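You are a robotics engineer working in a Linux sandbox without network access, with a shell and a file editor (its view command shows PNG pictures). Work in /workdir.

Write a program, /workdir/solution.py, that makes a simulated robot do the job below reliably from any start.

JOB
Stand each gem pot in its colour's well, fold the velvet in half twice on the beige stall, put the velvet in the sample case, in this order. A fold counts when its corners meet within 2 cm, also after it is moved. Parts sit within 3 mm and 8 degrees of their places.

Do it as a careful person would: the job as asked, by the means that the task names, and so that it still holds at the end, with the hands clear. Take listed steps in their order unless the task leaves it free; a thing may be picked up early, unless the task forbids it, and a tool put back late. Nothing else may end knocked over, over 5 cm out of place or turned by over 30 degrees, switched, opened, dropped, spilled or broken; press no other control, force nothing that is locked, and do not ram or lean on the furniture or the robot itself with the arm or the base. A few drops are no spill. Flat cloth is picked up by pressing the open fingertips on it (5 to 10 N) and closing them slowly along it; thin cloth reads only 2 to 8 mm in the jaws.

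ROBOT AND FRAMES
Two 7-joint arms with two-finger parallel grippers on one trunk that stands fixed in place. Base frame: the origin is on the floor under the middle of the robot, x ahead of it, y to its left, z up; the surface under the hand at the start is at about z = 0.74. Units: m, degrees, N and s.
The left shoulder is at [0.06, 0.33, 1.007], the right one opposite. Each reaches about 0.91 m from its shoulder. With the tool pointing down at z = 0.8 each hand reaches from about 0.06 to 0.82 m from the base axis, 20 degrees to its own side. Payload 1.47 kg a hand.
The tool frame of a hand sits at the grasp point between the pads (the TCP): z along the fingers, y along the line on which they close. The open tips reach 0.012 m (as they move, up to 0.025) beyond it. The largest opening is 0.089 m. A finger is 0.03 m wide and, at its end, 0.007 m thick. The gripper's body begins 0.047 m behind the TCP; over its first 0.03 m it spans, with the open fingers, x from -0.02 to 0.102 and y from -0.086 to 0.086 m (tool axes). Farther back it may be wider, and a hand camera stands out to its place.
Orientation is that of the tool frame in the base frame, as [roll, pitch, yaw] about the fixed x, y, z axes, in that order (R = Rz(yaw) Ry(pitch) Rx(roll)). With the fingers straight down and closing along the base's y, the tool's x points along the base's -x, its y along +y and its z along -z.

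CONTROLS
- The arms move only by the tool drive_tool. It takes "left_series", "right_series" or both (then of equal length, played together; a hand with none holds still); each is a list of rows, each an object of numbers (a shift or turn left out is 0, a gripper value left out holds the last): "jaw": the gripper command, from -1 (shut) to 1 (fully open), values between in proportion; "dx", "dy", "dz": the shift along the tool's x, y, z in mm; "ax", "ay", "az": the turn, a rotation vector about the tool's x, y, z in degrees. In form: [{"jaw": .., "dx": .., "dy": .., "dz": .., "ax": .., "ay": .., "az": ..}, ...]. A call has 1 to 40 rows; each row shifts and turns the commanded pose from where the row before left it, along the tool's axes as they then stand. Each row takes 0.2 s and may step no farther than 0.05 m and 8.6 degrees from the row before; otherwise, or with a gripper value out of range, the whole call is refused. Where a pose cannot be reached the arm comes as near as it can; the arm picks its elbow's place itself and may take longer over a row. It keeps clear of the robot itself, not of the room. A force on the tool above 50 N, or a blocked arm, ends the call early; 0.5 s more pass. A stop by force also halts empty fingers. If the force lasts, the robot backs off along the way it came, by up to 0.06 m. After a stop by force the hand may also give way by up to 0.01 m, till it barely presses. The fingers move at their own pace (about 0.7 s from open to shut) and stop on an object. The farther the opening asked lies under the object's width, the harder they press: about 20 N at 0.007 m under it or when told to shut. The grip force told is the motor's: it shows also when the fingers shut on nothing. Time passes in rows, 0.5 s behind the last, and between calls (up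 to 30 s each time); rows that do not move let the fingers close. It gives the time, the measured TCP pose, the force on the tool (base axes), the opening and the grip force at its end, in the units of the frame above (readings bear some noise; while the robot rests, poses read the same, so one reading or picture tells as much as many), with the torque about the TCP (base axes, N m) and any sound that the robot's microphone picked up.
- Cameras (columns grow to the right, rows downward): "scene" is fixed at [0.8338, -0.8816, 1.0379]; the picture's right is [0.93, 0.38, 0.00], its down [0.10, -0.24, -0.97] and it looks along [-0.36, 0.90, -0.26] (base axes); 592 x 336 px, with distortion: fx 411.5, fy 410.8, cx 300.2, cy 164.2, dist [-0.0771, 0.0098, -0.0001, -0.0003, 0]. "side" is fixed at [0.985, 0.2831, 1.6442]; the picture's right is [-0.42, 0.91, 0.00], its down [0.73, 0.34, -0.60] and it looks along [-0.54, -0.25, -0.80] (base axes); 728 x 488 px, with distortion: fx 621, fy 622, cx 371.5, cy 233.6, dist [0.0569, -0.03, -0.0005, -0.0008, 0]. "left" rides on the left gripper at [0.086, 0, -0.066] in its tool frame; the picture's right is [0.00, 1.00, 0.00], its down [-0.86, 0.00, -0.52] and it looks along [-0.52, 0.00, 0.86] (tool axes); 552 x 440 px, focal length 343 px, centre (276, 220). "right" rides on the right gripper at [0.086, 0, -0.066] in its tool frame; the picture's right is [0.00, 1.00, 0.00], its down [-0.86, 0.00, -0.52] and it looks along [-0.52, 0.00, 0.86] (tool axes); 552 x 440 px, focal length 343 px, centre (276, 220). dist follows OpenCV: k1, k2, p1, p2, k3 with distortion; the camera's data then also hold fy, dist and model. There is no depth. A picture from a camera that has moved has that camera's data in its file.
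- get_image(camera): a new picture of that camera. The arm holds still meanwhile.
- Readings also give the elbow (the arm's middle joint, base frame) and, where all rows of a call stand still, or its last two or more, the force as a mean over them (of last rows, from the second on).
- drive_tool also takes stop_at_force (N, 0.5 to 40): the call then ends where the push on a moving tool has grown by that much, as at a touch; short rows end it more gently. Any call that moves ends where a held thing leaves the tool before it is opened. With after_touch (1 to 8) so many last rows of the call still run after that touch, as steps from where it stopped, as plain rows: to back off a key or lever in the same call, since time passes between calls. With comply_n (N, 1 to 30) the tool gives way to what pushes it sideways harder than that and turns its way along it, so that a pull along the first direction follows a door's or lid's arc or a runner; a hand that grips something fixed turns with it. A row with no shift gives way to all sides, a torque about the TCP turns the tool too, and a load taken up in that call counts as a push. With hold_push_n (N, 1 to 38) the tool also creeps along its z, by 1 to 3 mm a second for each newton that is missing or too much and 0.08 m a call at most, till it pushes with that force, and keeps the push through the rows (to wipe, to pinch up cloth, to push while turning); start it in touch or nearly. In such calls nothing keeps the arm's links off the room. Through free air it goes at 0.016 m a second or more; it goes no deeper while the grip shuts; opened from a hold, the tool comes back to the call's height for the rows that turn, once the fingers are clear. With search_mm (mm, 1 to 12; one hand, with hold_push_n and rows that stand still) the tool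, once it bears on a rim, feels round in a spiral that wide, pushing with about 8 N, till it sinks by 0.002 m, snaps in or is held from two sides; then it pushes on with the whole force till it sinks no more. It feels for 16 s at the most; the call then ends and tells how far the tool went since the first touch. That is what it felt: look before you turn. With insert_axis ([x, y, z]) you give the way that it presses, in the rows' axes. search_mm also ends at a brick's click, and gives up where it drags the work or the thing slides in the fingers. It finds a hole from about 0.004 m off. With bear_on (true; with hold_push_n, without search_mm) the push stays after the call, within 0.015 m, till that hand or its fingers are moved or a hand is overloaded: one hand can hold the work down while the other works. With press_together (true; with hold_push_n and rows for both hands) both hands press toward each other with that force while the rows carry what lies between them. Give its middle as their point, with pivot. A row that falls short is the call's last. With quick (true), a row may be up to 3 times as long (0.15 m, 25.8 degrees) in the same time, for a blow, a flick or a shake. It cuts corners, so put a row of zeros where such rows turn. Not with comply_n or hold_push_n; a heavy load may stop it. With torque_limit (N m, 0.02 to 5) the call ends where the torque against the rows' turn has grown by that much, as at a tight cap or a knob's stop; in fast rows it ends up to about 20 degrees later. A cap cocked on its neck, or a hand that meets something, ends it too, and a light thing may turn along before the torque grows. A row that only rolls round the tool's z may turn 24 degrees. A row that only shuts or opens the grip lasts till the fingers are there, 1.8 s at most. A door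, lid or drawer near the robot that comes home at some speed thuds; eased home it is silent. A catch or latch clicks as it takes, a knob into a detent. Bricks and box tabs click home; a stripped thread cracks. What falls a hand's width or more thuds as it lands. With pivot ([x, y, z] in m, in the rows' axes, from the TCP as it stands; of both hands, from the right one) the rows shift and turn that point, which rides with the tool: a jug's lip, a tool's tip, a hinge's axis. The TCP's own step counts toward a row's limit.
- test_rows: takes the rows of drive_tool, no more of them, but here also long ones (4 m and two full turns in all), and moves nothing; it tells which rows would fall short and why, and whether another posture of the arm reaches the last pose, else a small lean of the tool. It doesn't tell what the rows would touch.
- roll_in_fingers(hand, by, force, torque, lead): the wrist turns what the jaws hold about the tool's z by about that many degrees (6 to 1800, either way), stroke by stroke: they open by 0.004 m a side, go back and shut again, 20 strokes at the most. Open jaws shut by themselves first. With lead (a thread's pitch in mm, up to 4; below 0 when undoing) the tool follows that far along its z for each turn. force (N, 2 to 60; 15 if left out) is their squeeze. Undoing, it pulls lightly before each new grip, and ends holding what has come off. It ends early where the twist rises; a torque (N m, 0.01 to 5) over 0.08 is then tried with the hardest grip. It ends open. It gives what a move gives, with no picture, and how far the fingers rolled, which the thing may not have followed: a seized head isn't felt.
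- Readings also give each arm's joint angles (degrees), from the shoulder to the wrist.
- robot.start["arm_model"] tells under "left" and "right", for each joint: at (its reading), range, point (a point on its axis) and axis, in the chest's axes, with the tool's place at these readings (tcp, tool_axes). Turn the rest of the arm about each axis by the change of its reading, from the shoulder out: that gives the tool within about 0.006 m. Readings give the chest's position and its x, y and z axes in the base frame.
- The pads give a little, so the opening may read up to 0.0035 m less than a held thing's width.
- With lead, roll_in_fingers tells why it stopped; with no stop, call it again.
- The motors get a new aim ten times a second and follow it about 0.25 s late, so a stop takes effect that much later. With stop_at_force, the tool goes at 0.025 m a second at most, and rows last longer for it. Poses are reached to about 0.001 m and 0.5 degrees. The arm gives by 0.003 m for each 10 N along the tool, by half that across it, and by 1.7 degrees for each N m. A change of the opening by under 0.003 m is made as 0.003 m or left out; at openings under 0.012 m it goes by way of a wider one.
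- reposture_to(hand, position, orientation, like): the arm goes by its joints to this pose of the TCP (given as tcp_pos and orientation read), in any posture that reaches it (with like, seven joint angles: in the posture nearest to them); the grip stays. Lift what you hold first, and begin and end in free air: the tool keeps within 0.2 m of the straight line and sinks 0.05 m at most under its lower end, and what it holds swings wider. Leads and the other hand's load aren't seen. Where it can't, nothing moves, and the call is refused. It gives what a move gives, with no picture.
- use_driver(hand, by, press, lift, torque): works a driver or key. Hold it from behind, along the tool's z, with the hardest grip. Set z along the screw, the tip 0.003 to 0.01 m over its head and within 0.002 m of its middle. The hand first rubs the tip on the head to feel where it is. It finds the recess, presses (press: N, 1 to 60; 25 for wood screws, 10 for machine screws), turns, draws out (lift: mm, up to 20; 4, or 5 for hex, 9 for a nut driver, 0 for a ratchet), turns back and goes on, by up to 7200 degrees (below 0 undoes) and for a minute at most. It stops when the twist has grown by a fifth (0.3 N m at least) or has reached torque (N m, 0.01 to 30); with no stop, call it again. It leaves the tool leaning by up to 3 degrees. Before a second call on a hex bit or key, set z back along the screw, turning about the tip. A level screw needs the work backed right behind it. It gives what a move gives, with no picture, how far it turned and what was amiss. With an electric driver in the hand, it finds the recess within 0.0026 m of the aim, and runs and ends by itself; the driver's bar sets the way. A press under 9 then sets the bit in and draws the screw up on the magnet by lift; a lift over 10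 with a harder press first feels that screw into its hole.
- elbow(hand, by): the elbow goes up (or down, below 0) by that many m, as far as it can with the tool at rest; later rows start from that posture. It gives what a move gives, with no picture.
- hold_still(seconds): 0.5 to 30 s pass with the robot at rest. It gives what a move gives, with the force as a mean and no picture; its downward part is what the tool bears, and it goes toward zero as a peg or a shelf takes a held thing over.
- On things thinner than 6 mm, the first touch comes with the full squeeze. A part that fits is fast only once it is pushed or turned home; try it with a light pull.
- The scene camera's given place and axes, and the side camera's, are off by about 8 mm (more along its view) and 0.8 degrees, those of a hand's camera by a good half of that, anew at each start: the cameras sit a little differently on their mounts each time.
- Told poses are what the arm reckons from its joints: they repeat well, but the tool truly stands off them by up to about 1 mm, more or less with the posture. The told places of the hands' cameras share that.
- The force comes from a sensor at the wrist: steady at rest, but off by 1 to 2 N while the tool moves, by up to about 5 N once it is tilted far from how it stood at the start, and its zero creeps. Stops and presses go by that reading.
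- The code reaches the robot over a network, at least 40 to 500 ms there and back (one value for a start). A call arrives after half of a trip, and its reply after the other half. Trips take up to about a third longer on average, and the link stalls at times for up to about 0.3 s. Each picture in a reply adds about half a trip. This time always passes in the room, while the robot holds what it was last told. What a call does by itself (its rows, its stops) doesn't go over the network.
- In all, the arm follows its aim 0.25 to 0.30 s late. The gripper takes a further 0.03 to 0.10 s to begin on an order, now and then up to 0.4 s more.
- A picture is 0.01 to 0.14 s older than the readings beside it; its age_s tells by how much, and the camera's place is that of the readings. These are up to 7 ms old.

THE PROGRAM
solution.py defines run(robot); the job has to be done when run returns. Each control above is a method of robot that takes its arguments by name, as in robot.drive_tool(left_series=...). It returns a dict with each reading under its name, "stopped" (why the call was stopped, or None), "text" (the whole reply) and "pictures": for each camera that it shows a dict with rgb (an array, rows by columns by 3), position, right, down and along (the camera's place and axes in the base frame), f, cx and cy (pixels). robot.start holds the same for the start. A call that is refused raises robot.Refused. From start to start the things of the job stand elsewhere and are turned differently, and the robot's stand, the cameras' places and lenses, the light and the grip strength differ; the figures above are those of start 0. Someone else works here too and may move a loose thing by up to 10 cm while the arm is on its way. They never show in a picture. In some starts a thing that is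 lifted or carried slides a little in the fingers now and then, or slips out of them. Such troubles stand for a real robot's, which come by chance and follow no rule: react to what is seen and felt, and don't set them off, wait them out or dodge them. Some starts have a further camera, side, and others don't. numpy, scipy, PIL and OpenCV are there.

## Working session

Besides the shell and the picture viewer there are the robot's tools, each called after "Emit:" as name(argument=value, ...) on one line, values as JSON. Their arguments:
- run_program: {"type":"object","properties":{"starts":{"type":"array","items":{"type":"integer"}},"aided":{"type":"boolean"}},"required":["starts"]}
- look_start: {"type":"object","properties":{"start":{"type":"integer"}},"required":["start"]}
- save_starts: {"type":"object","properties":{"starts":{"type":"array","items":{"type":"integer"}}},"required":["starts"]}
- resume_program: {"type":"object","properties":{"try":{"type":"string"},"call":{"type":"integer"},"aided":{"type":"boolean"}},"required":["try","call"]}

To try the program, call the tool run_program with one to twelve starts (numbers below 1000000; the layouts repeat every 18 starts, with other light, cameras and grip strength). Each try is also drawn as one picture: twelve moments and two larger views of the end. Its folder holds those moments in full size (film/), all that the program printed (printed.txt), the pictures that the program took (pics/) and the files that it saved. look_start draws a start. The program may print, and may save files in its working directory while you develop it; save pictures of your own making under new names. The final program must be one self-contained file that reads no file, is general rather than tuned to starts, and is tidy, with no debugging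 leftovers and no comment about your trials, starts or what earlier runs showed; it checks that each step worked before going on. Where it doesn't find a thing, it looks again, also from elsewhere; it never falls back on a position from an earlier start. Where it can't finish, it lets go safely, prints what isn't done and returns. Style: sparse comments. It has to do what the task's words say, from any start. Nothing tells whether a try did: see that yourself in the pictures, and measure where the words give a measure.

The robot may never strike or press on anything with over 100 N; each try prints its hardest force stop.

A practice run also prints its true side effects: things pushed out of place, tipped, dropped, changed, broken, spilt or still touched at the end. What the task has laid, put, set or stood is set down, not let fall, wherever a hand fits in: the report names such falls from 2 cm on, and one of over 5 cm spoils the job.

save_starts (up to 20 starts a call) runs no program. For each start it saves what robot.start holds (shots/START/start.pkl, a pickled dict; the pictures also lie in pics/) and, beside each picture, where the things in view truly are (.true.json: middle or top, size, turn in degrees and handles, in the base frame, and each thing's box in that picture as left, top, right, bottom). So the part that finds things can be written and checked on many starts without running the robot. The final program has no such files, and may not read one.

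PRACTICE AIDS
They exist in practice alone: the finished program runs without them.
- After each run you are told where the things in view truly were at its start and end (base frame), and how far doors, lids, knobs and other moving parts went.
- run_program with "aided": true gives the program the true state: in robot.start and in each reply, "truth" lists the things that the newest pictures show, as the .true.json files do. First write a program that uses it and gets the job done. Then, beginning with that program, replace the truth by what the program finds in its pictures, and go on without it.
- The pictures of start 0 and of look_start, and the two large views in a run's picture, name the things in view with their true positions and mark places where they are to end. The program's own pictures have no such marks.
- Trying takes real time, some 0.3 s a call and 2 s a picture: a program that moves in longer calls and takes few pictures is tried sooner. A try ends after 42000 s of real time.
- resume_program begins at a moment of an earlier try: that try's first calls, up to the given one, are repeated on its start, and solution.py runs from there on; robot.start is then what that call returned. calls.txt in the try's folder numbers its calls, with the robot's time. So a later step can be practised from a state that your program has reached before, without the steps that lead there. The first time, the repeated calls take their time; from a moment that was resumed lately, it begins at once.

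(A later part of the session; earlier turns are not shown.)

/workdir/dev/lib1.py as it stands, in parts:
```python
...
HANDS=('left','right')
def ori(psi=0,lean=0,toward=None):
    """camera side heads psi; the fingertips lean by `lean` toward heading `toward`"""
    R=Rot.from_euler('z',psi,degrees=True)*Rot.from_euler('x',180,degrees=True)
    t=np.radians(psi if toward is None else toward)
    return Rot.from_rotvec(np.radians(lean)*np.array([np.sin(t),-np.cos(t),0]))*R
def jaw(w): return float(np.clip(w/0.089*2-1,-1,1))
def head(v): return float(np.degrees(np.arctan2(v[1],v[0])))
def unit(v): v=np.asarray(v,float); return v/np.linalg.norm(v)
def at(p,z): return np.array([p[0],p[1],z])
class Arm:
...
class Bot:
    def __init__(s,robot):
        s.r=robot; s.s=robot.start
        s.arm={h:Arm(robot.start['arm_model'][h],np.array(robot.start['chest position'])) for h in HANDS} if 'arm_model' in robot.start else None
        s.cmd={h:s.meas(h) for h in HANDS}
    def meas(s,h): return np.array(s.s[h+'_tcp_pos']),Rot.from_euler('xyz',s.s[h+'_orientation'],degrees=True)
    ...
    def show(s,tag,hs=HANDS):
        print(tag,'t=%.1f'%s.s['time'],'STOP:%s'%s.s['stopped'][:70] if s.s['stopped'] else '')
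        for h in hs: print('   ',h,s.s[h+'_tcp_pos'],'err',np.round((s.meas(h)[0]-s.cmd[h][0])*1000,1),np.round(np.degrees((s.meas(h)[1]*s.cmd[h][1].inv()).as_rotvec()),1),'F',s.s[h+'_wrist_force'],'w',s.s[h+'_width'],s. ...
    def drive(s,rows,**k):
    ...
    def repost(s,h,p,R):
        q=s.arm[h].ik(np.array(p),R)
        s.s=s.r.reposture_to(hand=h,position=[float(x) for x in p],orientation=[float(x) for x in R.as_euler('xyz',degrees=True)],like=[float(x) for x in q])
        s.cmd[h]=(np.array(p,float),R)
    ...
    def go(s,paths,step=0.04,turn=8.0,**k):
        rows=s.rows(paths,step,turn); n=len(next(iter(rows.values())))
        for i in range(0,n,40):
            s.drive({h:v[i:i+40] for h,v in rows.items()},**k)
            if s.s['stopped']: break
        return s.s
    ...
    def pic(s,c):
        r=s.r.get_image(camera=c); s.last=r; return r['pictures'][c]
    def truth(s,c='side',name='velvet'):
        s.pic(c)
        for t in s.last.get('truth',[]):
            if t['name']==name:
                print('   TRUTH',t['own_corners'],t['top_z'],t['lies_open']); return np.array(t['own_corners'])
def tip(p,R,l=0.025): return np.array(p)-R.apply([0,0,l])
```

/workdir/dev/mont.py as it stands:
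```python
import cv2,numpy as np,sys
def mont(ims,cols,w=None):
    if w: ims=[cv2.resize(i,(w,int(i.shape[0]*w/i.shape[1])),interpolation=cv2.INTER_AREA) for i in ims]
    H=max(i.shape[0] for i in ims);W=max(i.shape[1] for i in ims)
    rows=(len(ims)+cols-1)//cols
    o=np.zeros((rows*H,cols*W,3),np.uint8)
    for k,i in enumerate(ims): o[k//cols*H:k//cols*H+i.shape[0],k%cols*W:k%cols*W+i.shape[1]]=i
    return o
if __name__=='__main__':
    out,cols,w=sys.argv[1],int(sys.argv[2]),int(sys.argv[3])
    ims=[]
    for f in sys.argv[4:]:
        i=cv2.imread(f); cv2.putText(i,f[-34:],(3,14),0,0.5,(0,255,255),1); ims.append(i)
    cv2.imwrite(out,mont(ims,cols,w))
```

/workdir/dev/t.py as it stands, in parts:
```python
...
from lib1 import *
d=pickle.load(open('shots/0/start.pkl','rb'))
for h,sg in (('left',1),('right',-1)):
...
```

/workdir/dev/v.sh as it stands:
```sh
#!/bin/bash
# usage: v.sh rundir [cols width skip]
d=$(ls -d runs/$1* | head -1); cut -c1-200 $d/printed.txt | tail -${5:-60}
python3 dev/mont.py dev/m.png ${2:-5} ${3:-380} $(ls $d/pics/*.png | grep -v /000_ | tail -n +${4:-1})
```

```bash
cd /workdir; dev/v.sh $(ls runs | tail -1)
```

```text
   TRUTH [[0.336, 0.394, 0.741], [0.347, 0.071, 0.741], [0.67, 0.076, 0.742], [0.658, 0.4, 0.741]] 0.742 1.0
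obs t=2.9 
    left [0.4358, 0.156, 1.0623] err [ 0.1 -0.1  0. ] [0. 0. 0.] F [0.1, 0.0, 0.0] w 0.0889 0.0 [  40.  -13.  -14.  115.   -3.   78. -152.]
    right [0.5005, -0.1497, 0.8797] err [ 0.5  0.3 -0.3] [0.1 0.1 0.2] F [-0.2, -0.1, 0.2] w 0.0889 0.1 [  11.    6.   -2.  130.   49.   49. -115.]
above t=7.0 
    left [0.6356, 0.2376, 0.8596] err [-0.4  0.1 -0.4] [ 0.2  0.1 -0.3] F [-0.1, -0.2, 0.1] w 0.0889 0.0 [ 9. 28. -0. 97. -0. 55. 10.]
    right [0.5003, -0.1497, 0.8801] err [0.3 0.3 0.1] [ 0.  -0.1  0.1] F [-0.3, 0.1, 0.2] w 0.0889 0.0 [  11.    6.   -2.  130.   49.   49. -115.]
touch t=10.3 STOP:stopped in row 5 (left hand): the force on the tool changed by as much
    left [0.6363, 0.2372, 0.7655] err [0. 0. 0.] [0. 0. 0.] F [0.1, 0.0, 0.7] w 0.0395 0.4 [  9.  37.  -0. 100.  -0.  43.  10.]
pinch t=16.8 
    left [0.638, 0.2372, 0.7657] err [0. 0. 0.] [0. 0. 0.] F [-0.9, -0.3, 7.1] w 0.0021 27.9 [  9.  37.   0. 100.  -0.  43.  10.]
arc t=19.9 
    left [0.5681, 0.2362, 0.8329] err [-1.3 -0.2 -5.3] [ 0.2  0.2 -0.1] F [0.1, 0.0, -0.1] w 0.0021 27.9 [ 10.  19.   0. 116.  -0.  45.  12.]
   TRUTH [[0.342, 0.395, 0.741], [0.361, 0.071, 0.741], [0.652, 0.171, 0.742], [0.645, 0.313, 0.741]] 0.824 0.8
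arc t=22.8 
    left [0.5013, 0.2354, 0.8647] err [-1.5  0.1 -4.3] [ 0.2  0.1 -0.1] F [0.1, -0.1, 0.0] w 0.0021 27.1 [ 11.   5.   1. 130.  -0.  46.  13.]
   TRUTH [[0.342, 0.395, 0.741], [0.361, 0.071, 0.741], [0.572, 0.213, 0.742], [0.566, 0.261, 0.741]] 0.855 0.59
arc t=25.8 
    left [0.4354, 0.2342, 0.8369] err [-0.7  0.1 -4.3] [0.2 0.1 0. ] F [-0.1, -0.2, 0.2] w 0.0021 28.1 [ 12.  -3.   2. 144.  -0.  39.  15.]
   TRUTH [[0.342, 0.395, 0.741], [0.361, 0.071, 0.741], [0.53, 0.213, 0.741], [0.528, 0.262, 0.741]] 0.827 0.48
arc t=28.7 
    left [0.369, 0.2334, 0.7688] err [-0.5  0.4 -3.2] [0.2 0.1 0. ] F [0.6, -0.1, 1.4] w 0.0021 27.4 [ 14.  -2.   4. 159.  -0.  23.  18.]
   TRUTH [[0.321, 0.387, 0.741], [0.36, 0.066, 0.741], [0.492, 0.206, 0.744], [0.485, 0.268, 0.744]] 0.776 0.4
   TRUTH [[0.32, 0.387, 0.741], [0.36, 0.066, 0.741], [0.486, 0.188, 0.75], [0.488, 0.27, 0.742]] 0.781 0.4
```

View /workdir/dev/m.png

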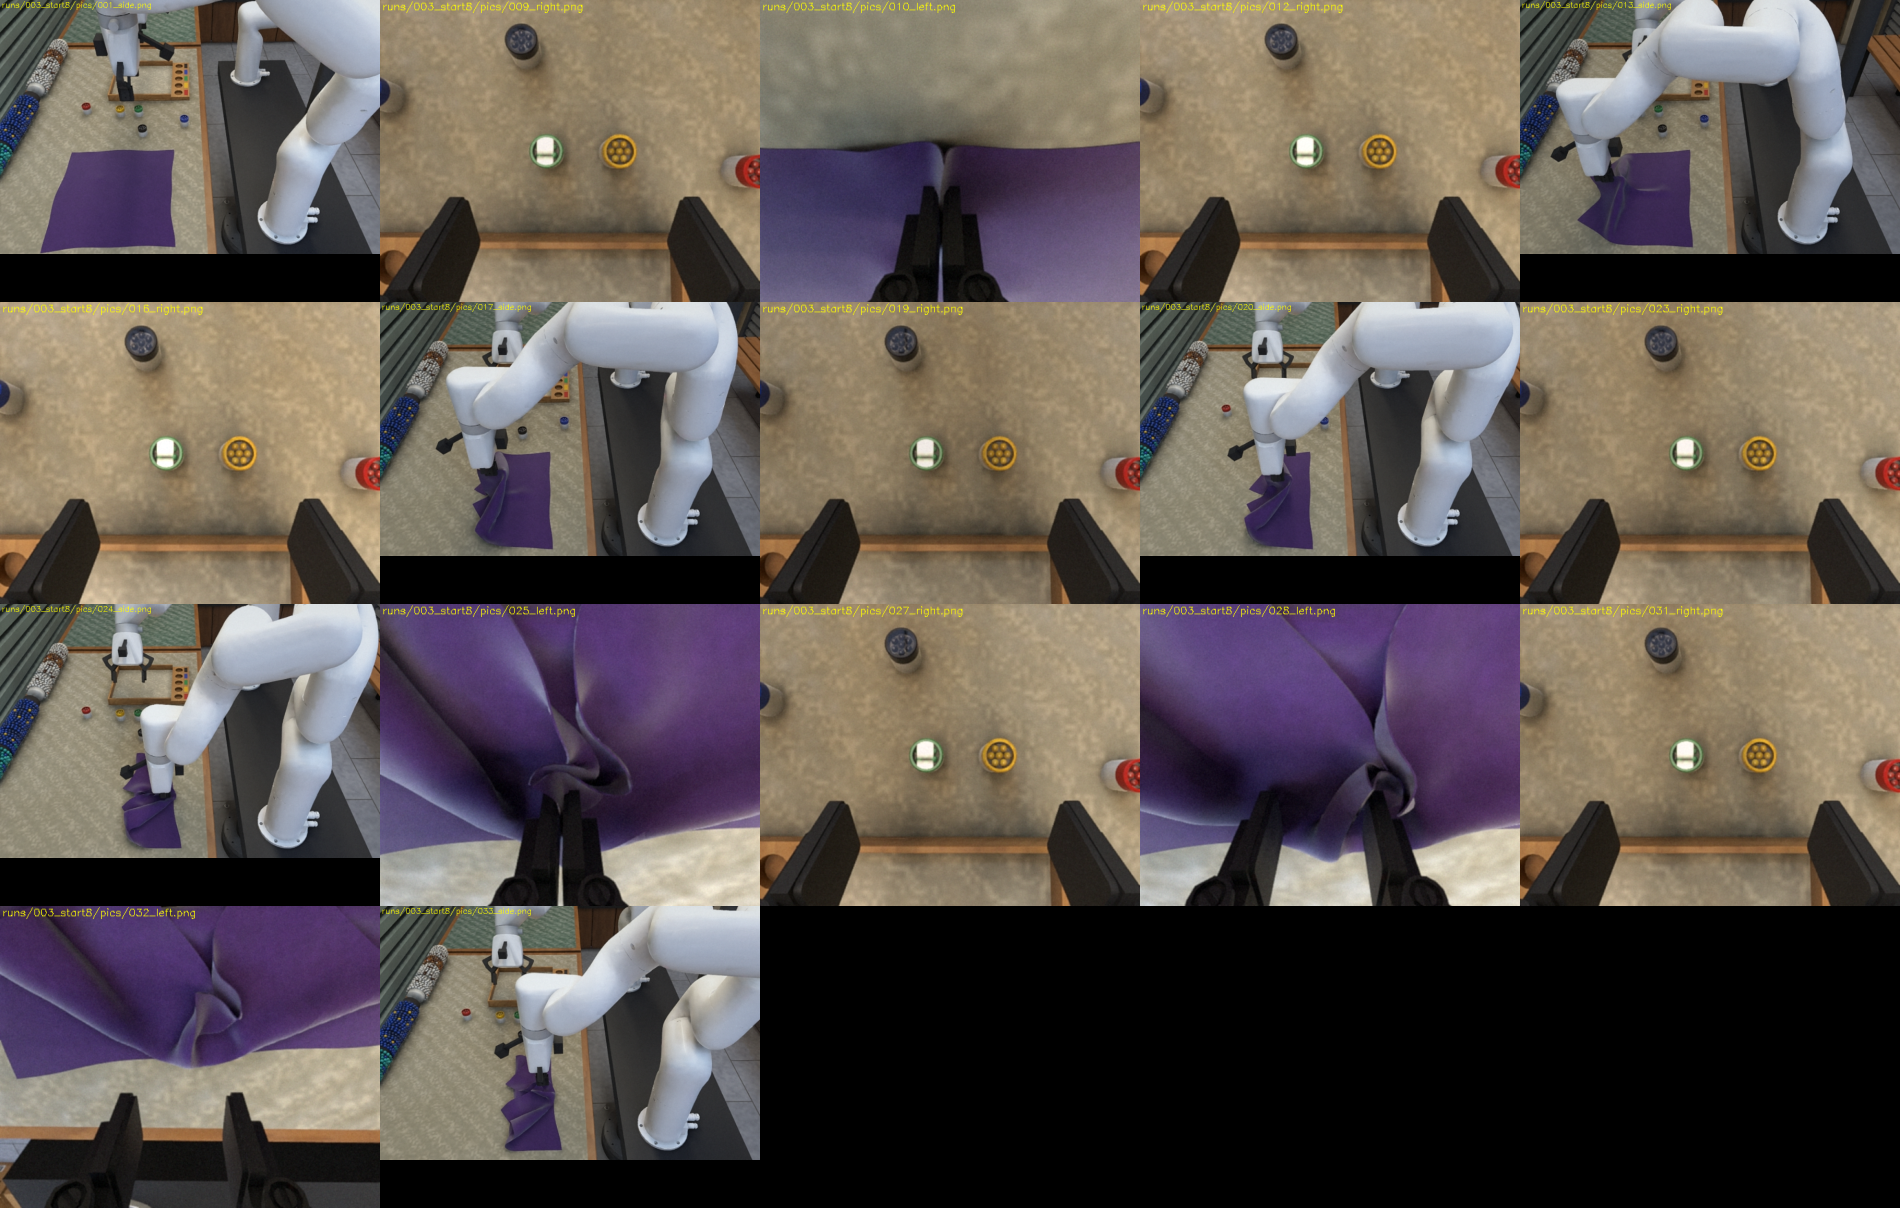

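```bash
cd /workdir; cat > dev/e3.py <<'E'
def pinch(b,grips,w=0.04,force=7):
    b.go({h:[(at(p,0.79),R,w),(at(p,0.769),R,w)] for h,(p,R) in grips.items()},step=0.02); b.show('down')
    for h in grips: b.pic(h)
    b.drive({h:[{'jaw':jaw(x)} for x in np.r_[[w]*6,np.linspace(w,0,8),0,0]] for h in grips},hold_push_n=force); b.show('pinch')
    b.drive({h:[{'dz':-5}]*3+[{}] for h in grips})
    for h in grips: b.cmd[h]=b.meas(h)
def run(robot):
    b=Bot(robot)
    A,B,C,D=b.truth()
    u=unit(A+B-C-D); v=unit(D-C); w=0.026; m=w/2+0.002; n=0.012
    g={'left':D+m*u-n*v,'right':C+(m+0.008)*u+n*v}; t={'left':A-m*u*2-n*v,'right':B-(m*2+0.008)*u+n*v}
    R={'left':ori(head(v)),'right':ori(head(-v))}
    for h in HANDS: b.repost(h,at(g[h],0.86),R[h])
    b.show('above')
    pinch(b,{h:(g[h],R[h]) for h in HANDS},w)
    b.pic('left'); b.pic('right')
    L=0.15
    def pt(h,s): return at(g[h]+(t[h]-g[h])*s,0.772+0.8*L*np.sin(np.pi*s))
    for a,c in ((0,.5),(.5,1)):
        b.go({h:[(pt(h,s),R[h]) for s in np.linspace(a,c,17)[1:]] for h in HANDS}); b.show('arc'); b.pic('left'); b.pic('right'); b.truth()
    b.drive({h:[{'jaw':jaw(x)} for x in np.linspace(0.015,0.06,5)] for h in HANDS}); b.pic('left'); b.pic('right')
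    b.go({h:[(at(t[h],0.83),R[h])] for h in HANDS},step=0.01); b.pic('left'); b.pic('right'); b.truth()
E
cat dev/lib1.py dev/e3.py > solution.py; sed -i 's/cut -c1-200 $d\/printed.txt | tail -${5:-60}//' dev/v.sh
```

```text
(no output)
```

Emit:
run_program(starts=[12], aided=true)

```text
start 12: the program ran to its end; ended at 38 s after 25 calls; force stops 0; side effects: none; picture: runs/004_start12/film.png
truly, at the start (base frame, m): red gem pot middle [0.531, -0.157, 0.757], turned -53.0 degrees; yellow gem pot middle [0.364, -0.097, 0.757], turned -3.0 degrees; green gem pot middle [0.422, -0.102, 0.757], turned 77.0 degrees; blue gem pot middle [0.418, -0.191, 0.757], turned 154.0 degrees; black gem pot middle [0.568, -0.096, 0.757], turned -64.0 degrees; velvet middle [0.459, 0.165, 0.74], its own corners [[0.295, 0.335, 0.741], [0.292, 0.011, 0.741], [0.615, 0.002, 0.742], [0.618, 0.325, 0.741]], 100% lying open; beige stall top [0.535, -0.04, 0.74], turned -90.0 degrees; sample case top [0.43, -0.355, 0.746], turned -90.0 degrees; sample case middle [0.398, -0.355, 0.755], turned -90.0 degrees; bracelet roll middle [0.82, -0.04, 0.776], turned -91.0 degrees
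truly, at the end (base frame, m): red gem pot middle [0.531, -0.157, 0.757], turned -53.0 degrees; yellow gem pot middle [0.364, -0.097, 0.757], turned -3.0 degrees; green gem pot middle [0.422, -0.102, 0.757], turned 77.0 degrees; blue gem pot middle [0.418, -0.191, 0.757], turned 154.0 degrees; black gem pot middle [0.568, -0.096, 0.757], turned -64.0 degrees; velvet middle [0.471, 0.167, 0.74], its own corners [[0.309, 0.339, 0.741], [0.302, 0.016, 0.741], [0.622, 0.004, 0.742], [0.627, 0.32, 0.741]], 100% lying open; beige stall top [0.535, -0.04, 0.74], turned -90.0 degrees; sample case top [0.43, -0.355, 0.746], turned -90.0 degrees; sample case middle [0.398, -0.355, 0.755], turned -90.0 degrees
   TRUTH [[0.295, 0.335, 0.741], [0.292, 0.011, 0.741], [0.615, 0.002, 0.742], [0.618, 0.325, 0.741]] 0.742 1.0
above t=11.5 
    left [0.6025, 0.3132, 0.8601] err [-0.4 -0.2  0.1] [-0.1 -0.2 -0.1] F [0.2, -0.1, -0.1] w 0.0888 0.1 [  4.  20.  -2. 109.   1.  51.  90.]
    right [0.5925, 0.015, 0.8598] err [ 0.4  0.3 -0.2] [-0.2  0.   0. ] F [-0.1, -0.2, -0.2] w 0.0888 0.0 [ 34.  38.  -1.  81.   1.  61. 123.]
down t=13.3 
    left [0.6027, 0.3136, 0.7691] err [-0.2  0.2  0.1] [-0.1 -0.2 -0.1] F [0.3, -0.1, 0.3] w 0.0259 0.1 [  4.  30.  -2. 111.   2.  38.  90.]
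    right [0.5926, 0.0149, 0.7695] err [0.5 0.2 0.5] [-0.2 -0.1  0. ] F [-0.1, 0.1, 0.1] w 0.0259 0.1 [ 34.  45.  -1.  84.   1.  50. 123.]
pinch t=22.4 
    left [0.6041, 0.3136, 0.766] err [0. 0. 0.] [0. 0. 0.] F [-1.7, -0.4, 7.2] w 0.0 5.4 [  4.  30.  -2. 111.   2.  38.  90.]
    right [0.5931, 0.016, 0.7656] err [0. 0. 0.] [0. 0. 0.] F [-1.7, 0.2, 7.5] w 0.0 1.5 [ 34.  46.  -1.  85.   1.  49. 122.]
arc t=27.9 
    left [0.4645, 0.3181, 0.8922] err [0.6 0.3 0.2] [-0.4  0.1  0.3] F [0.2, -0.3, -0.1] w 0.0 5.8 [  5.  -6.  -3. 137.   0.  49.  91.]
    right [0.461, 0.0192, 0.8919] err [-0.1  0.9 -0.1] [-0.3  0.  -0.3] F [-0.3, 0.1, 0.3] w 0.0 1.4 [ 42.  16.  -0. 109.  -0.  55. 132.]
   TRUTH [[0.309, 0.339, 0.741], [0.302, 0.016, 0.741], [0.622, 0.004, 0.742], [0.627, 0.32, 0.741]] 0.742 1.0
arc t=32.1 
    left [0.3249, 0.3213, 0.7732] err [ 0.  -0.8  1.2] [-0.4  0.1  0.3] F [0.3, -0.1, -0.1] w 0.0 5.5 [  4. -13.  -2. 170.  -0.  23.  92.]
    right [0.3294, 0.0222, 0.7722] err [-0.7  0.3  0.2] [-0.3  0.  -0.3] F [-0.1, 0.1, 0.0] w 0.0 1.2 [ 49.  15.   3. 134.  -2.  31. 145.]
   TRUTH [[0.309, 0.339, 0.741], [0.302, 0.016, 0.741], [0.622, 0.004, 0.742], [0.627, 0.32, 0.741]] 0.742 1.0
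   TRUTH [[0.309, 0.339, 0.741], [0.302, 0.016, 0.741], [0.622, 0.004, 0.742], [0.627, 0.32, 0.741]] 0.742 1.0
```

```bash
cd /workdir; dev/v.sh $(ls runs | tail -1)
```

```text
(no output)
```

View /workdir/dev/m.png

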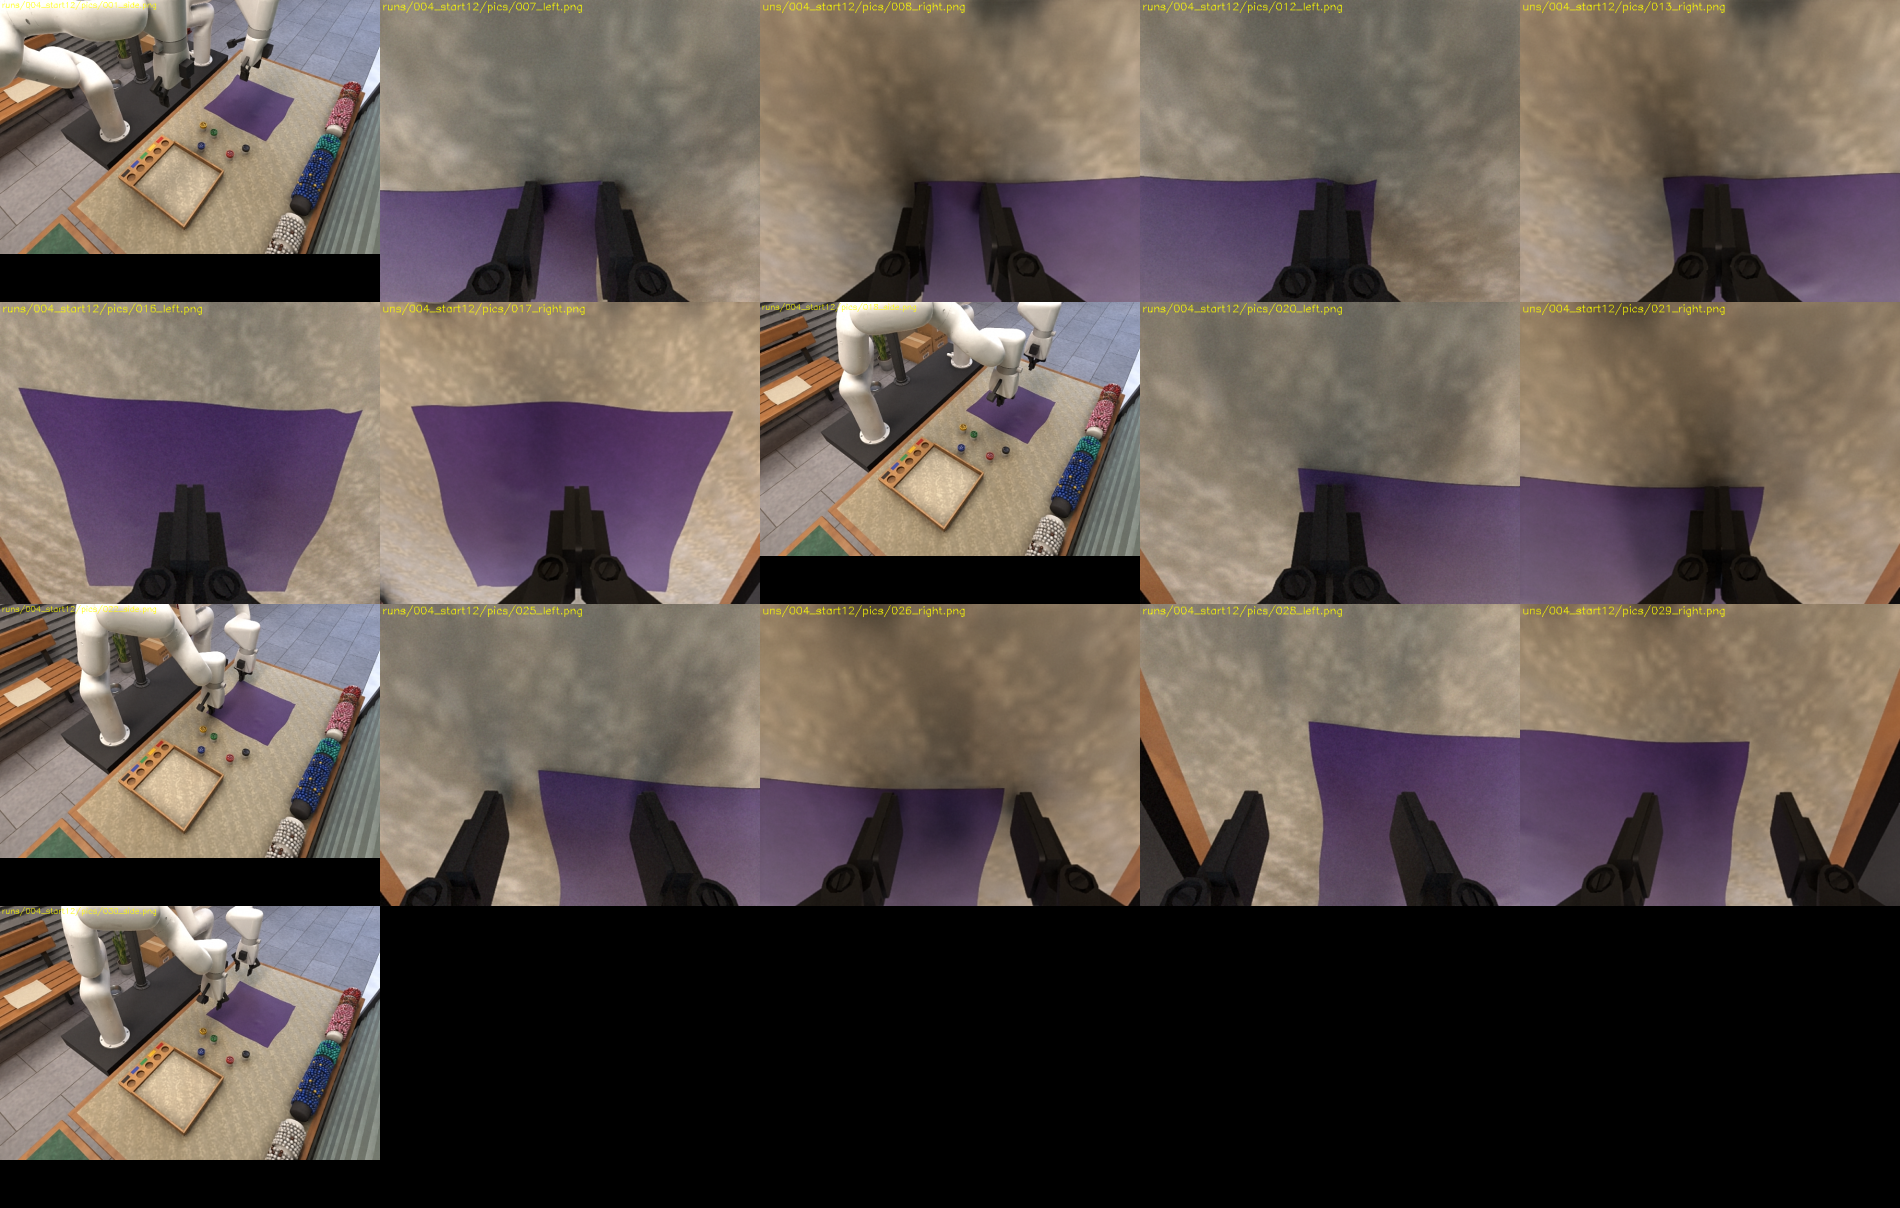

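```bash
cd /workdir; cat > dev/e4.py <<'E'
def pinch(b,grips,force=7,n=12):
    b.go({h:[(at(p,0.79),R,w),(at(p,0.768),R,w)] for h,(p,R,w) in grips.items()},step=0.03)
    b.drive({h:[{'jaw':jaw(x)} for x in np.r_[[g[2]]*4,np.linspace(g[2],0,n),0,0]] for h,g in grips.items()},hold_push_n=force)
    b.drive({h:[{'dz':-5}]*3+[{}] for h in grips})
    for h in grips: b.cmd[h]=b.meas(h)
def run(robot):
    b=Bot(robot)
    first=True
    for (wl,el),(wr,er) in (((.02,.012),(.026,.012)),((.032,.010),(.032,.005)),((.04,-.003),(.04,.003)),((.05,0.0),(.04,.007)),((.04,.012),(.05,.007))):
        A,B,C,D=b.truth()
        u=unit(A+B-C-D); v=unit(D-C); n=0.014
        g={'left':D+(wl/2+el)*u-n*v,'right':C+(wr/2+er)*u+n*v}; w={'left':wl,'right':wr}
        R={'left':ori(head(v)),'right':ori(head(-v))}
        if first:
            for h in HANDS: b.repost(h,at(g[h],0.82),R[h])
        first=False
        pinch(b,{h:(g[h],R[h],w[h]) for h in HANDS})
        print((wl,el),b.s['left_width'],(wr,er),b.s['right_width'],b.s['time'])
        b.pic('left'); b.pic('right')
        b.drive({h:[{'jaw':jaw(x)} for x in np.linspace(0.015,0.06,3)] for h in HANDS}); b.pic('left'); b.pic('right')
    b.truth()
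E
cat dev/lib1.py dev/e4.py > solution.py
```

```text
(no output)
```

Emit:
run_program(starts=[12], aided=true)

```text
start 12: the program ran to its end; ended at 93 s after 48 calls; force stops 0; side effects: none; picture: runs/005_start12/film.png
truly, at the start (base frame, m): red gem pot middle [0.531, -0.157, 0.757], turned -53.0 degrees; yellow gem pot middle [0.364, -0.097, 0.757], turned -3.0 degrees; green gem pot middle [0.422, -0.102, 0.757], turned 77.0 degrees; blue gem pot middle [0.418, -0.191, 0.757], turned 154.0 degrees; black gem pot middle [0.568, -0.096, 0.757], turned -64.0 degrees; velvet middle [0.459, 0.165, 0.74], its own corners [[0.295, 0.335, 0.741], [0.292, 0.011, 0.741], [0.615, 0.002, 0.742], [0.618, 0.325, 0.741]], 100% lying open; beige stall top [0.535, -0.04, 0.74], turned -90.0 degrees; sample case top [0.43, -0.355, 0.746], turned -90.0 degrees; sample case middle [0.398, -0.355, 0.755], turned -90.0 degrees; bracelet roll middle [0.82, -0.04, 0.776], turned -91.0 degrees
truly, at the end (base frame, m): red gem pot middle [0.531, -0.157, 0.757], turned -53.0 degrees; yellow gem pot middle [0.364, -0.097, 0.757], turned -3.0 degrees; green gem pot middle [0.422, -0.102, 0.757], turned 77.0 degrees; blue gem pot middle [0.418, -0.191, 0.757], turned 154.0 degrees; black gem pot middle [0.568, -0.096, 0.757], turned -64.0 degrees; velvet middle [0.535, 0.197, 0.742], its own corners [[0.403, 0.381, 0.741], [0.367, 0.059, 0.741], [0.665, 0.032, 0.742], [0.619, 0.332, 0.741]], 87% lying open; beige stall top [0.535, -0.04, 0.74], turned -90.0 degrees; sample case top [0.43, -0.355, 0.746], turned -90.0 degrees; bracelet roll middle [0.82, -0.04, 0.776], turned -91.0 degrees; bracelet roll middle [0.82, 0.35, 0.776], turned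 -89.0 degrees
   TRUTH [[0.295, 0.335, 0.741], [0.292, 0.011, 0.741], [0.615, 0.002, 0.742], [0.618, 0.325, 0.741]] 0.742 1.0
(0.02, 0.012) 0.0 (0.026, 0.012) 0.0 28.6
   TRUTH [[0.302, 0.333, 0.741], [0.303, 0.009, 0.741], [0.622, 0.004, 0.743], [0.624, 0.323, 0.741]] 0.743 1.0
(0.032, 0.01) 0.0013 (0.032, 0.005) 0.0 49.3
   TRUTH [[0.317, 0.335, 0.741], [0.317, 0.011, 0.741], [0.635, 0.017, 0.742], [0.629, 0.318, 0.741]] 0.753 1.0
(0.04, -0.003) 0.0024 (0.04, 0.003) 0.0019 65.4
   TRUTH [[0.358, 0.356, 0.741], [0.337, 0.033, 0.741], [0.65, 0.018, 0.742], [0.633, 0.332, 0.741]] 0.756 0.97
(0.05, 0.0) 0.0024 (0.04, 0.007) 0.0019 77.2
   TRUTH [[0.383, 0.364, 0.741], [0.354, 0.042, 0.741], [0.66, 0.024, 0.742], [0.624, 0.329, 0.741]] 0.763 0.9
(0.04, 0.012) 0.0032 (0.05, 0.007) 0.0019 89.5
   TRUTH [[0.403, 0.381, 0.741], [0.367, 0.059, 0.741], [0.665, 0.032, 0.742], [0.619, 0.332, 0.741]] 0.762 0.87
```

```bash
cd /workdir; dev/v.sh $(ls runs | tail -1) 5 320
```

```text
(no output)
```

View /workdir/dev/m.png

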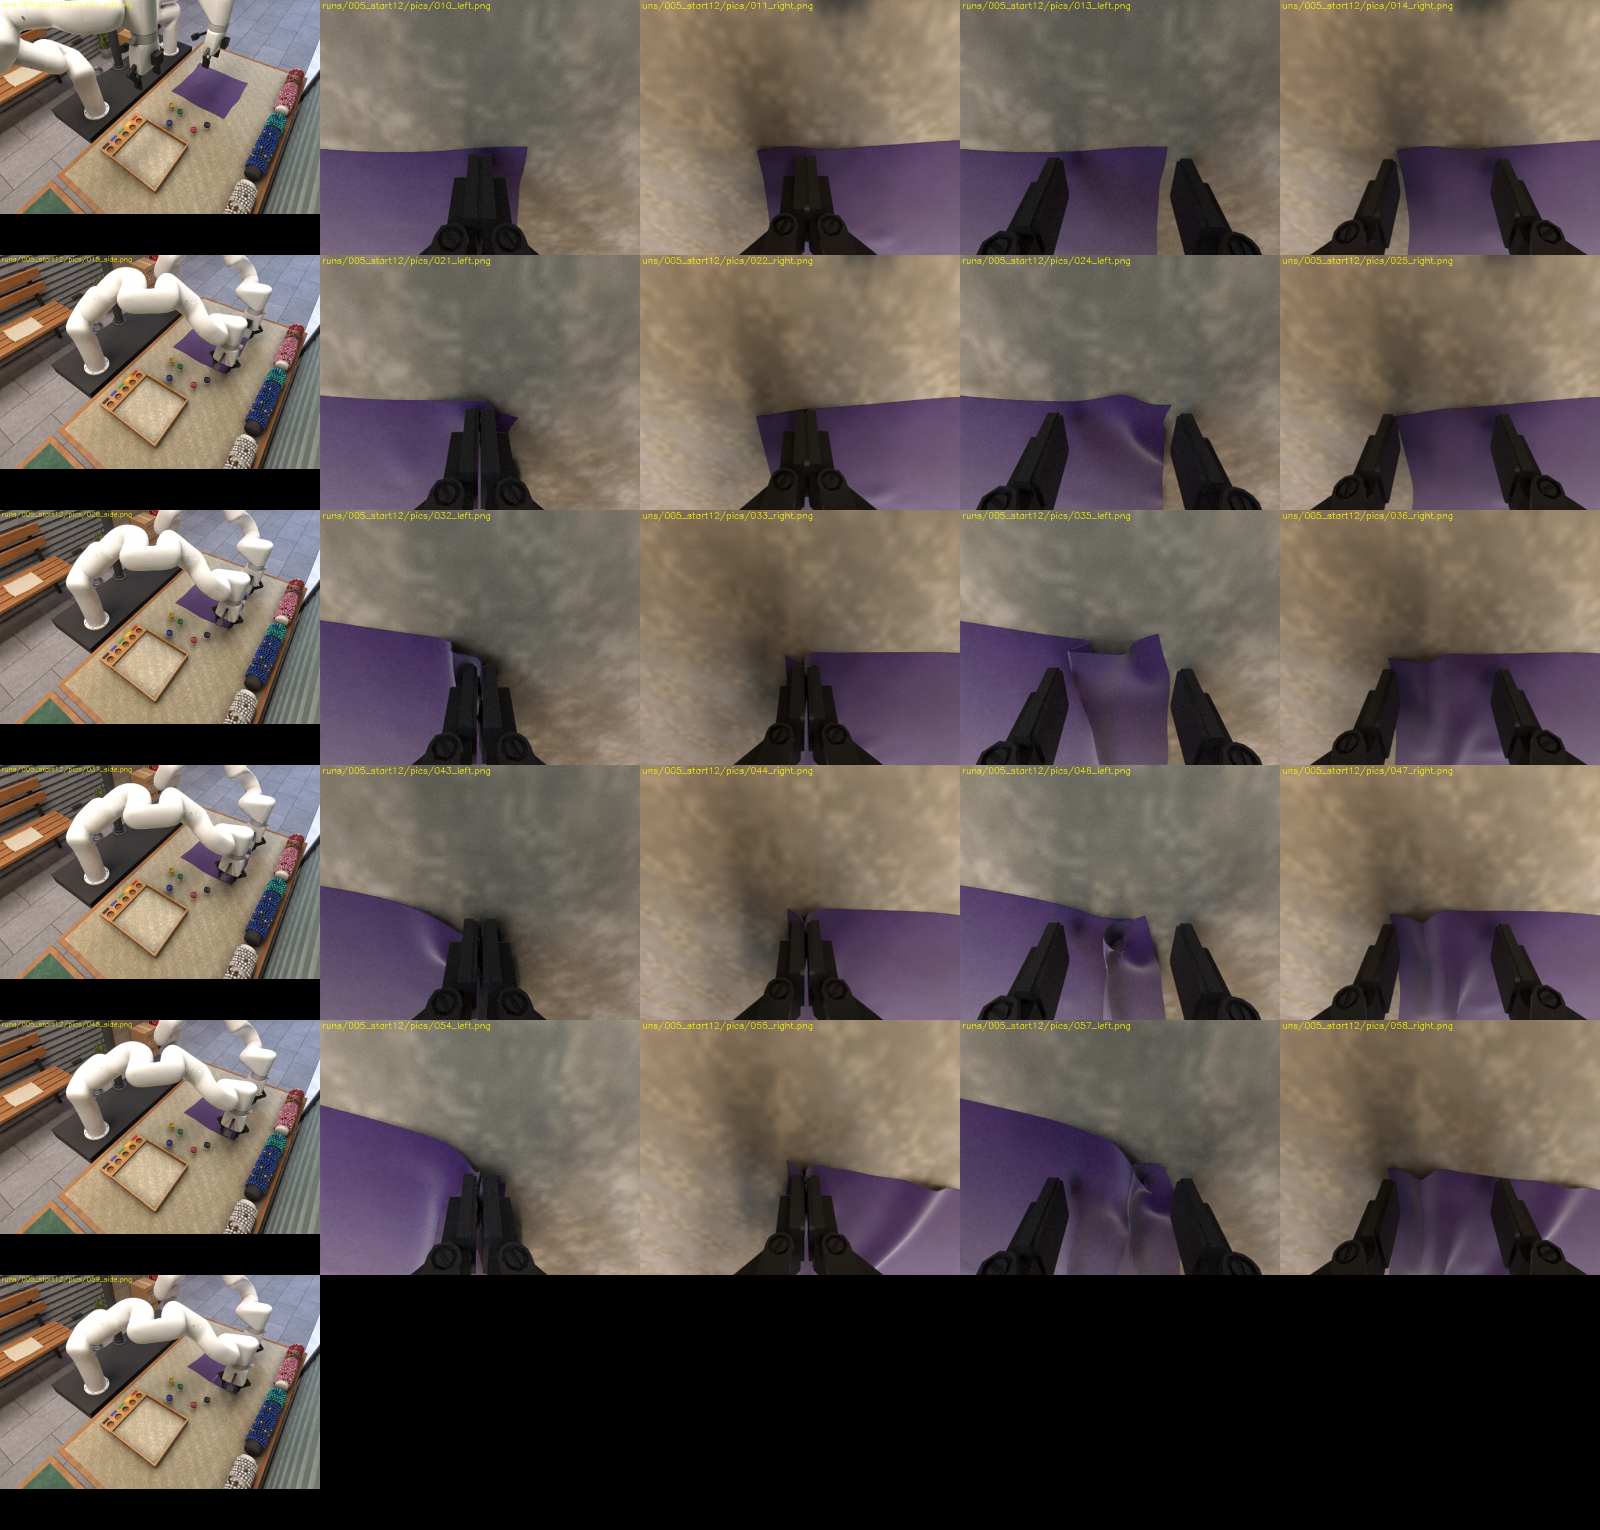

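```bash
cd /workdir; python3 - <<'E'
import pickle,re
d=pickle.load(open('shots/0/start.pkl','rb'))
s=open('dev/lib1.py').read()
s=s.replace("s.arm={h:Arm(robot.start['arm_model'][h],np.array(robot.start['chest position'])) for h in HANDS} if 'arm_model' in robot.start else None",
"s.arm={h:Arm(AM[h],np.array([0,0,1.007])) for h in HANDS}\n        if 'left_tcp_pos' not in s.s: s.s=robot.hold_still(seconds=0.5)")
s+="AM="+repr(d['arm_model'])+"\n"
open('dev/lib1.py','w').write(s)
E
cat > dev/e5.py <<'E'
def pinch(b,grips,force=7,n=12):
    b.go({h:[(at(p,0.79),R,w),(at(p,0.768),R,w)] for h,(p,R,w) in grips.items()},step=0.03)
    b.drive({h:[{'jaw':jaw(x)} for x in np.r_[[g[2]]*4,np.linspace(g[2],0,n),0,0]] for h,g in grips.items()},hold_push_n=force)
    b.drive({h:[{'dz':-5}]*3+[{}] for h in grips})
    for h in grips: b.cmd[h]=b.meas(h)
    b.show('pinch')
def run(robot):
    b=Bot(robot)
    A,B,C,D=b.truth()
    u=unit(A+B-C-D); v=unit(D-C); w=0.04; m=w/2+0.005; n=0.013
    g={'left':D+m*u-n*v,'right':C+m*u+n*v}; t={'left':A-(m+0.02)*u-n*v,'right':B-(m+0.02)*u+n*v}
    psi={'left':head(v),'right':head(-v)}; lean={'left':0,'right':40}
    for h in HANDS: b.repost(h,at(g[h],0.83),ori(psi[h]))
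    pinch(b,{h:(g[h],ori(psi[h]),w) for h in HANDS})
    b.pic('left'); b.pic('right'); b.truth()
    L=0.14
    def pt(h,s):
        R=ori(psi[h],lean[h]*s,head(-u))
        return tip(at(g[h]+(t[h]-g[h])*s,0.75+0.8*L*np.sin(np.pi*s)),R),R
    for a,c in ((0,.5),(.5,1)):
        b.go({h:[pt(h,s) for s in np.linspace(a,c,17)[1:]] for h in HANDS}); b.show('arc'); b.pic('left'); b.pic('right'); b.truth()
    b.go({h:[(pt(h,1)[0]+[0,0,x/2*np.sin(np.radians(lean[h]))],pt(h,1)[1],x) for x in np.linspace(0.015,0.05,5)] for h in HANDS}); b.pic('left'); b.pic('right');b.truth()
    b.go({h:[(b.cmd[h][0]-b.cmd[h][1].apply([0,0,0.05]),b.cmd[h][1])] for h in HANDS},step=0.01); b.pic('left'); b.pic('right'); b.truth()
E
cat dev/lib1.py dev/e5.py > solution.py
```

```text
(no output)
```

Emit:
run_program(starts=[12,9], aided=true)

```text
start 12: the program ran to its end; ended at 37 s after 25 calls; force stops 0; side effects: none; picture: runs/006_start12/film.png
truly, at the start (base frame, m): red gem pot middle [0.531, -0.157, 0.757], turned -53.0 degrees; yellow gem pot middle [0.364, -0.097, 0.757], turned -3.0 degrees; green gem pot middle [0.422, -0.102, 0.757], turned 77.0 degrees; blue gem pot middle [0.418, -0.191, 0.757], turned 154.0 degrees; black gem pot middle [0.568, -0.096, 0.757], turned -64.0 degrees; velvet middle [0.459, 0.165, 0.74], its own corners [[0.295, 0.335, 0.741], [0.292, 0.011, 0.741], [0.615, 0.002, 0.742], [0.618, 0.325, 0.741]], 100% lying open; beige stall top [0.535, -0.04, 0.74], turned -90.0 degrees; sample case top [0.43, -0.355, 0.746], turned -90.0 degrees; sample case middle [0.398, -0.355, 0.755], turned -90.0 degrees; bracelet roll middle [0.82, -0.04, 0.776], turned -91.0 degrees
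truly, at the end (base frame, m): red gem pot middle [0.531, -0.157, 0.757], turned -53.0 degrees; yellow gem pot middle [0.364, -0.097, 0.757], turned -3.0 degrees; green gem pot middle [0.422, -0.102, 0.757], turned 77.0 degrees; blue gem pot middle [0.418, -0.191, 0.757], turned 154.0 degrees; black gem pot middle [0.568, -0.096, 0.757], turned -64.0 degrees; velvet middle [0.414, 0.149, 0.744], its own corners [[0.33, 0.336, 0.741], [0.3, 0.014, 0.741], [0.322, 0.008, 0.753], [0.577, 0.187, 0.741]], 60% lying open; beige stall top [0.535, -0.04, 0.74], turned -90.0 degrees; sample case top [0.43, -0.355, 0.746], turned -90.0 degrees; sample case middle [0.398, -0.355, 0.755], turned -90.0 degrees
   TRUTH [[0.295, 0.335, 0.741], [0.292, 0.011, 0.741], [0.615, 0.002, 0.742], [0.618, 0.325, 0.741]] 0.742 1.0
pinch t=23.4 STOP:stopped in row 4 (left hand): the held thing left the tool; the comman
    left [0.5927, 0.3128, 0.7761] err [0. 0. 0.] [0. 0. 0.] F [0.1, 0.0, 0.0] w 0.0 19.8 [  2.  28.   0. 114.  -0.  38.  92.]
    right [0.5898, 0.0151, 0.7745] err [0. 0. 0.] [0. 0. 0.] F [-0.2, -0.1, 0.0] w 0.0016 23.6 [ 35.  45.  -2.  84.   2.  51. 122.]
   TRUTH [[0.318, 0.336, 0.741], [0.312, 0.012, 0.741], [0.592, 0.002, 0.741], [0.638, 0.317, 0.741]] 0.761 0.97
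arc t=27.6 
    left [0.4661, 0.3169, 0.8864] err [-0.3  0.2 -0.6] [ 0.1 -0.3  0. ] F [0.4, 0.0, -0.1] w 0.0 19.5 [  2.  -6.   0. 138.  -0.  48.  91.]
    right [0.4553, 0.0188, 0.8853] err [ 0.2 -0.7 -0.2] [-0.1  0.3 -0. ] F [-0.1, -0.1, 0.1] w 0.0016 24.3 [ 54.   9.  -9. 125. -23.  35. 154.]
   TRUTH [[0.329, 0.336, 0.741], [0.3, 0.014, 0.741], [0.468, 0.007, 0.851], [0.615, 0.217, 0.741]] 0.872 0.71
arc t=31.8 
    left [0.3407, 0.3214, 0.775] err [0.8 0.7 0. ] [ 0.1 -0.3 -0.1] F [0.6, -0.1, 0.3] w 0.0 19.2 [  2. -11.   0. 168.  -0.  23.  91.]
    right [0.3209, 0.0222, 0.7692] err [-0.1 -0.9  0. ] [-0.1 -0.  -0.1] F [-0.3, 0.7, 0.7] w 0.0016 24.0 [139.  45. -66. 148.   2.   5. 171.]
   TRUTH [[0.33, 0.336, 0.741], [0.3, 0.014, 0.741], [0.346, 0.007, 0.751], [0.577, 0.187, 0.741]] 0.767 0.6
   TRUTH [[0.33, 0.336, 0.741], [0.3, 0.014, 0.741], [0.322, 0.008, 0.753], [0.577, 0.187, 0.741]] 0.766 0.6
   TRUTH [[0.33, 0.336, 0.741], [0.3, 0.014, 0.741], [0.322, 0.008, 0.753], [0.577, 0.187, 0.741]] 0.766 0.6

start 9: the program ran to its end; ended at 39 s after 25 calls; force stops 0; side effects: none; picture: runs/006_start9/film.png
truly, at the start (base frame, m): red gem pot middle [0.432, -0.128, 0.757], turned -156.0 degrees; yellow gem pot middle [0.352, -0.126, 0.757], turned -168.0 degrees; green gem pot middle [0.574, -0.14, 0.757], turned 99.0 degrees; blue gem pot middle [0.51, -0.064, 0.757], turned 76.0 degrees; black gem pot middle [0.608, -0.013, 0.757], turned 110.0 degrees; velvet middle [0.461, 0.228, 0.74], its own corners [[0.289, 0.391, 0.741], [0.3, 0.067, 0.741], [0.623, 0.072, 0.742], [0.612, 0.395, 0.741]], 100% lying open; beige stall top [0.635, 0.01, 0.74], turned -90.0 degrees; sample case top [0.53, -0.305, 0.746], turned -90.0 degrees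; sample case middle [0.498, -0.305, 0.755], turned -90.0 degrees
truly, at the end (base frame, m): red gem pot middle [0.432, -0.128, 0.757], turned -156.0 degrees; yellow gem pot middle [0.352, -0.126, 0.757], turned -168.0 degrees; green gem pot middle [0.574, -0.14, 0.757], turned 99.0 degrees; blue gem pot middle [0.51, -0.064, 0.757], turned 76.0 degrees; black gem pot middle [0.608, -0.013, 0.757], turned 110.0 degrees; velvet middle [0.419, 0.245, 0.744], its own corners [[0.299, 0.392, 0.741], [0.328, 0.07, 0.741], [0.568, 0.203, 0.744], [0.337, 0.391, 0.756]], 61% lying open; beige stall top [0.635, 0.01, 0.74], turned -90.0 degrees; sample case top [0.53, -0.305, 0.746], turned -90.0 degrees; sample case middle [0.498, -0.305, 0.755], turned -90.0 degrees
   TRUTH [[0.289, 0.391, 0.741], [0.3, 0.067, 0.741], [0.623, 0.072, 0.742], [0.612, 0.395, 0.741]] 0.742 1.0
pinch t=25.2 
    left [0.587, 0.3818, 0.7762] err [0. 0. 0.] [0. 0. 0.] F [0.3, 0.3, 0.2] w 0.0012 14.7 [ -5.  27.  -1. 115.   1.  38.  85.]
    right [0.5978, 0.0846, 0.7736] err [0. 0. 0.] [0. 0. 0.] F [0.1, 0.1, 0.4] w 0.0 10.1 [ 39.  55.  -2.  66.   2.  59. 125.]
   TRUTH [[0.312, 0.391, 0.741], [0.32, 0.068, 0.741], [0.636, 0.079, 0.744], [0.598, 0.392, 0.741]] 0.756 0.98
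arc t=29.3 
    left [0.4621, 0.3795, 0.8873] err [ 1.2 -0.6  0.3] [0.4 0.2 0.4] F [0.0, 0.1, 0.1] w 0.0012 15.0 [ -4.  -6.  -3. 138.  -1.  49.  86.]
    right [0.4622, 0.082, 0.8864] err [-0.3 -0.5  0.9] [0.1 0.2 0. ] F [0.0, -0.3, 0.3] w 0.0 9.8 [ 59.  17. -11. 114. -19.  38. 152.]
   TRUTH [[0.306, 0.39, 0.741], [0.328, 0.067, 0.741], [0.609, 0.168, 0.744], [0.474, 0.389, 0.853]] 0.864 0.72
arc t=33.5 
    left [0.3348, 0.3791, 0.7767] err [0.4 0.5 1.7] [0.4 0.3 0.4] F [0.3, 0.1, 0.0] w 0.0012 14.8 [ -6. -12.  -4. 167.  -3.  24.  85.]
    right [0.3285, 0.0803, 0.77] err [ 0.  -0.1  0.8] [ 0.   0.2 -0.1] F [-0.9, -0.4, 0.4] w 0.0 9.9 [130.  45. -61. 138.  -8.   9. 176.]
   TRUTH [[0.299, 0.392, 0.741], [0.328, 0.07, 0.741], [0.568, 0.203, 0.744], [0.349, 0.389, 0.746]] 0.771 0.61
   TRUTH [[0.299, 0.392, 0.741], [0.328, 0.07, 0.741], [0.568, 0.203, 0.744], [0.337, 0.391, 0.756]] 0.77 0.61
   TRUTH [[0.299, 0.392, 0.741], [0.328, 0.07, 0.741], [0.568, 0.203, 0.744], [0.337, 0.391, 0.756]] 0.77 0.61
```

```bash
cd /workdir; dev/v.sh $(ls runs | grep start12 | tail -1) 6 320 2
```

```text
(no output)
```

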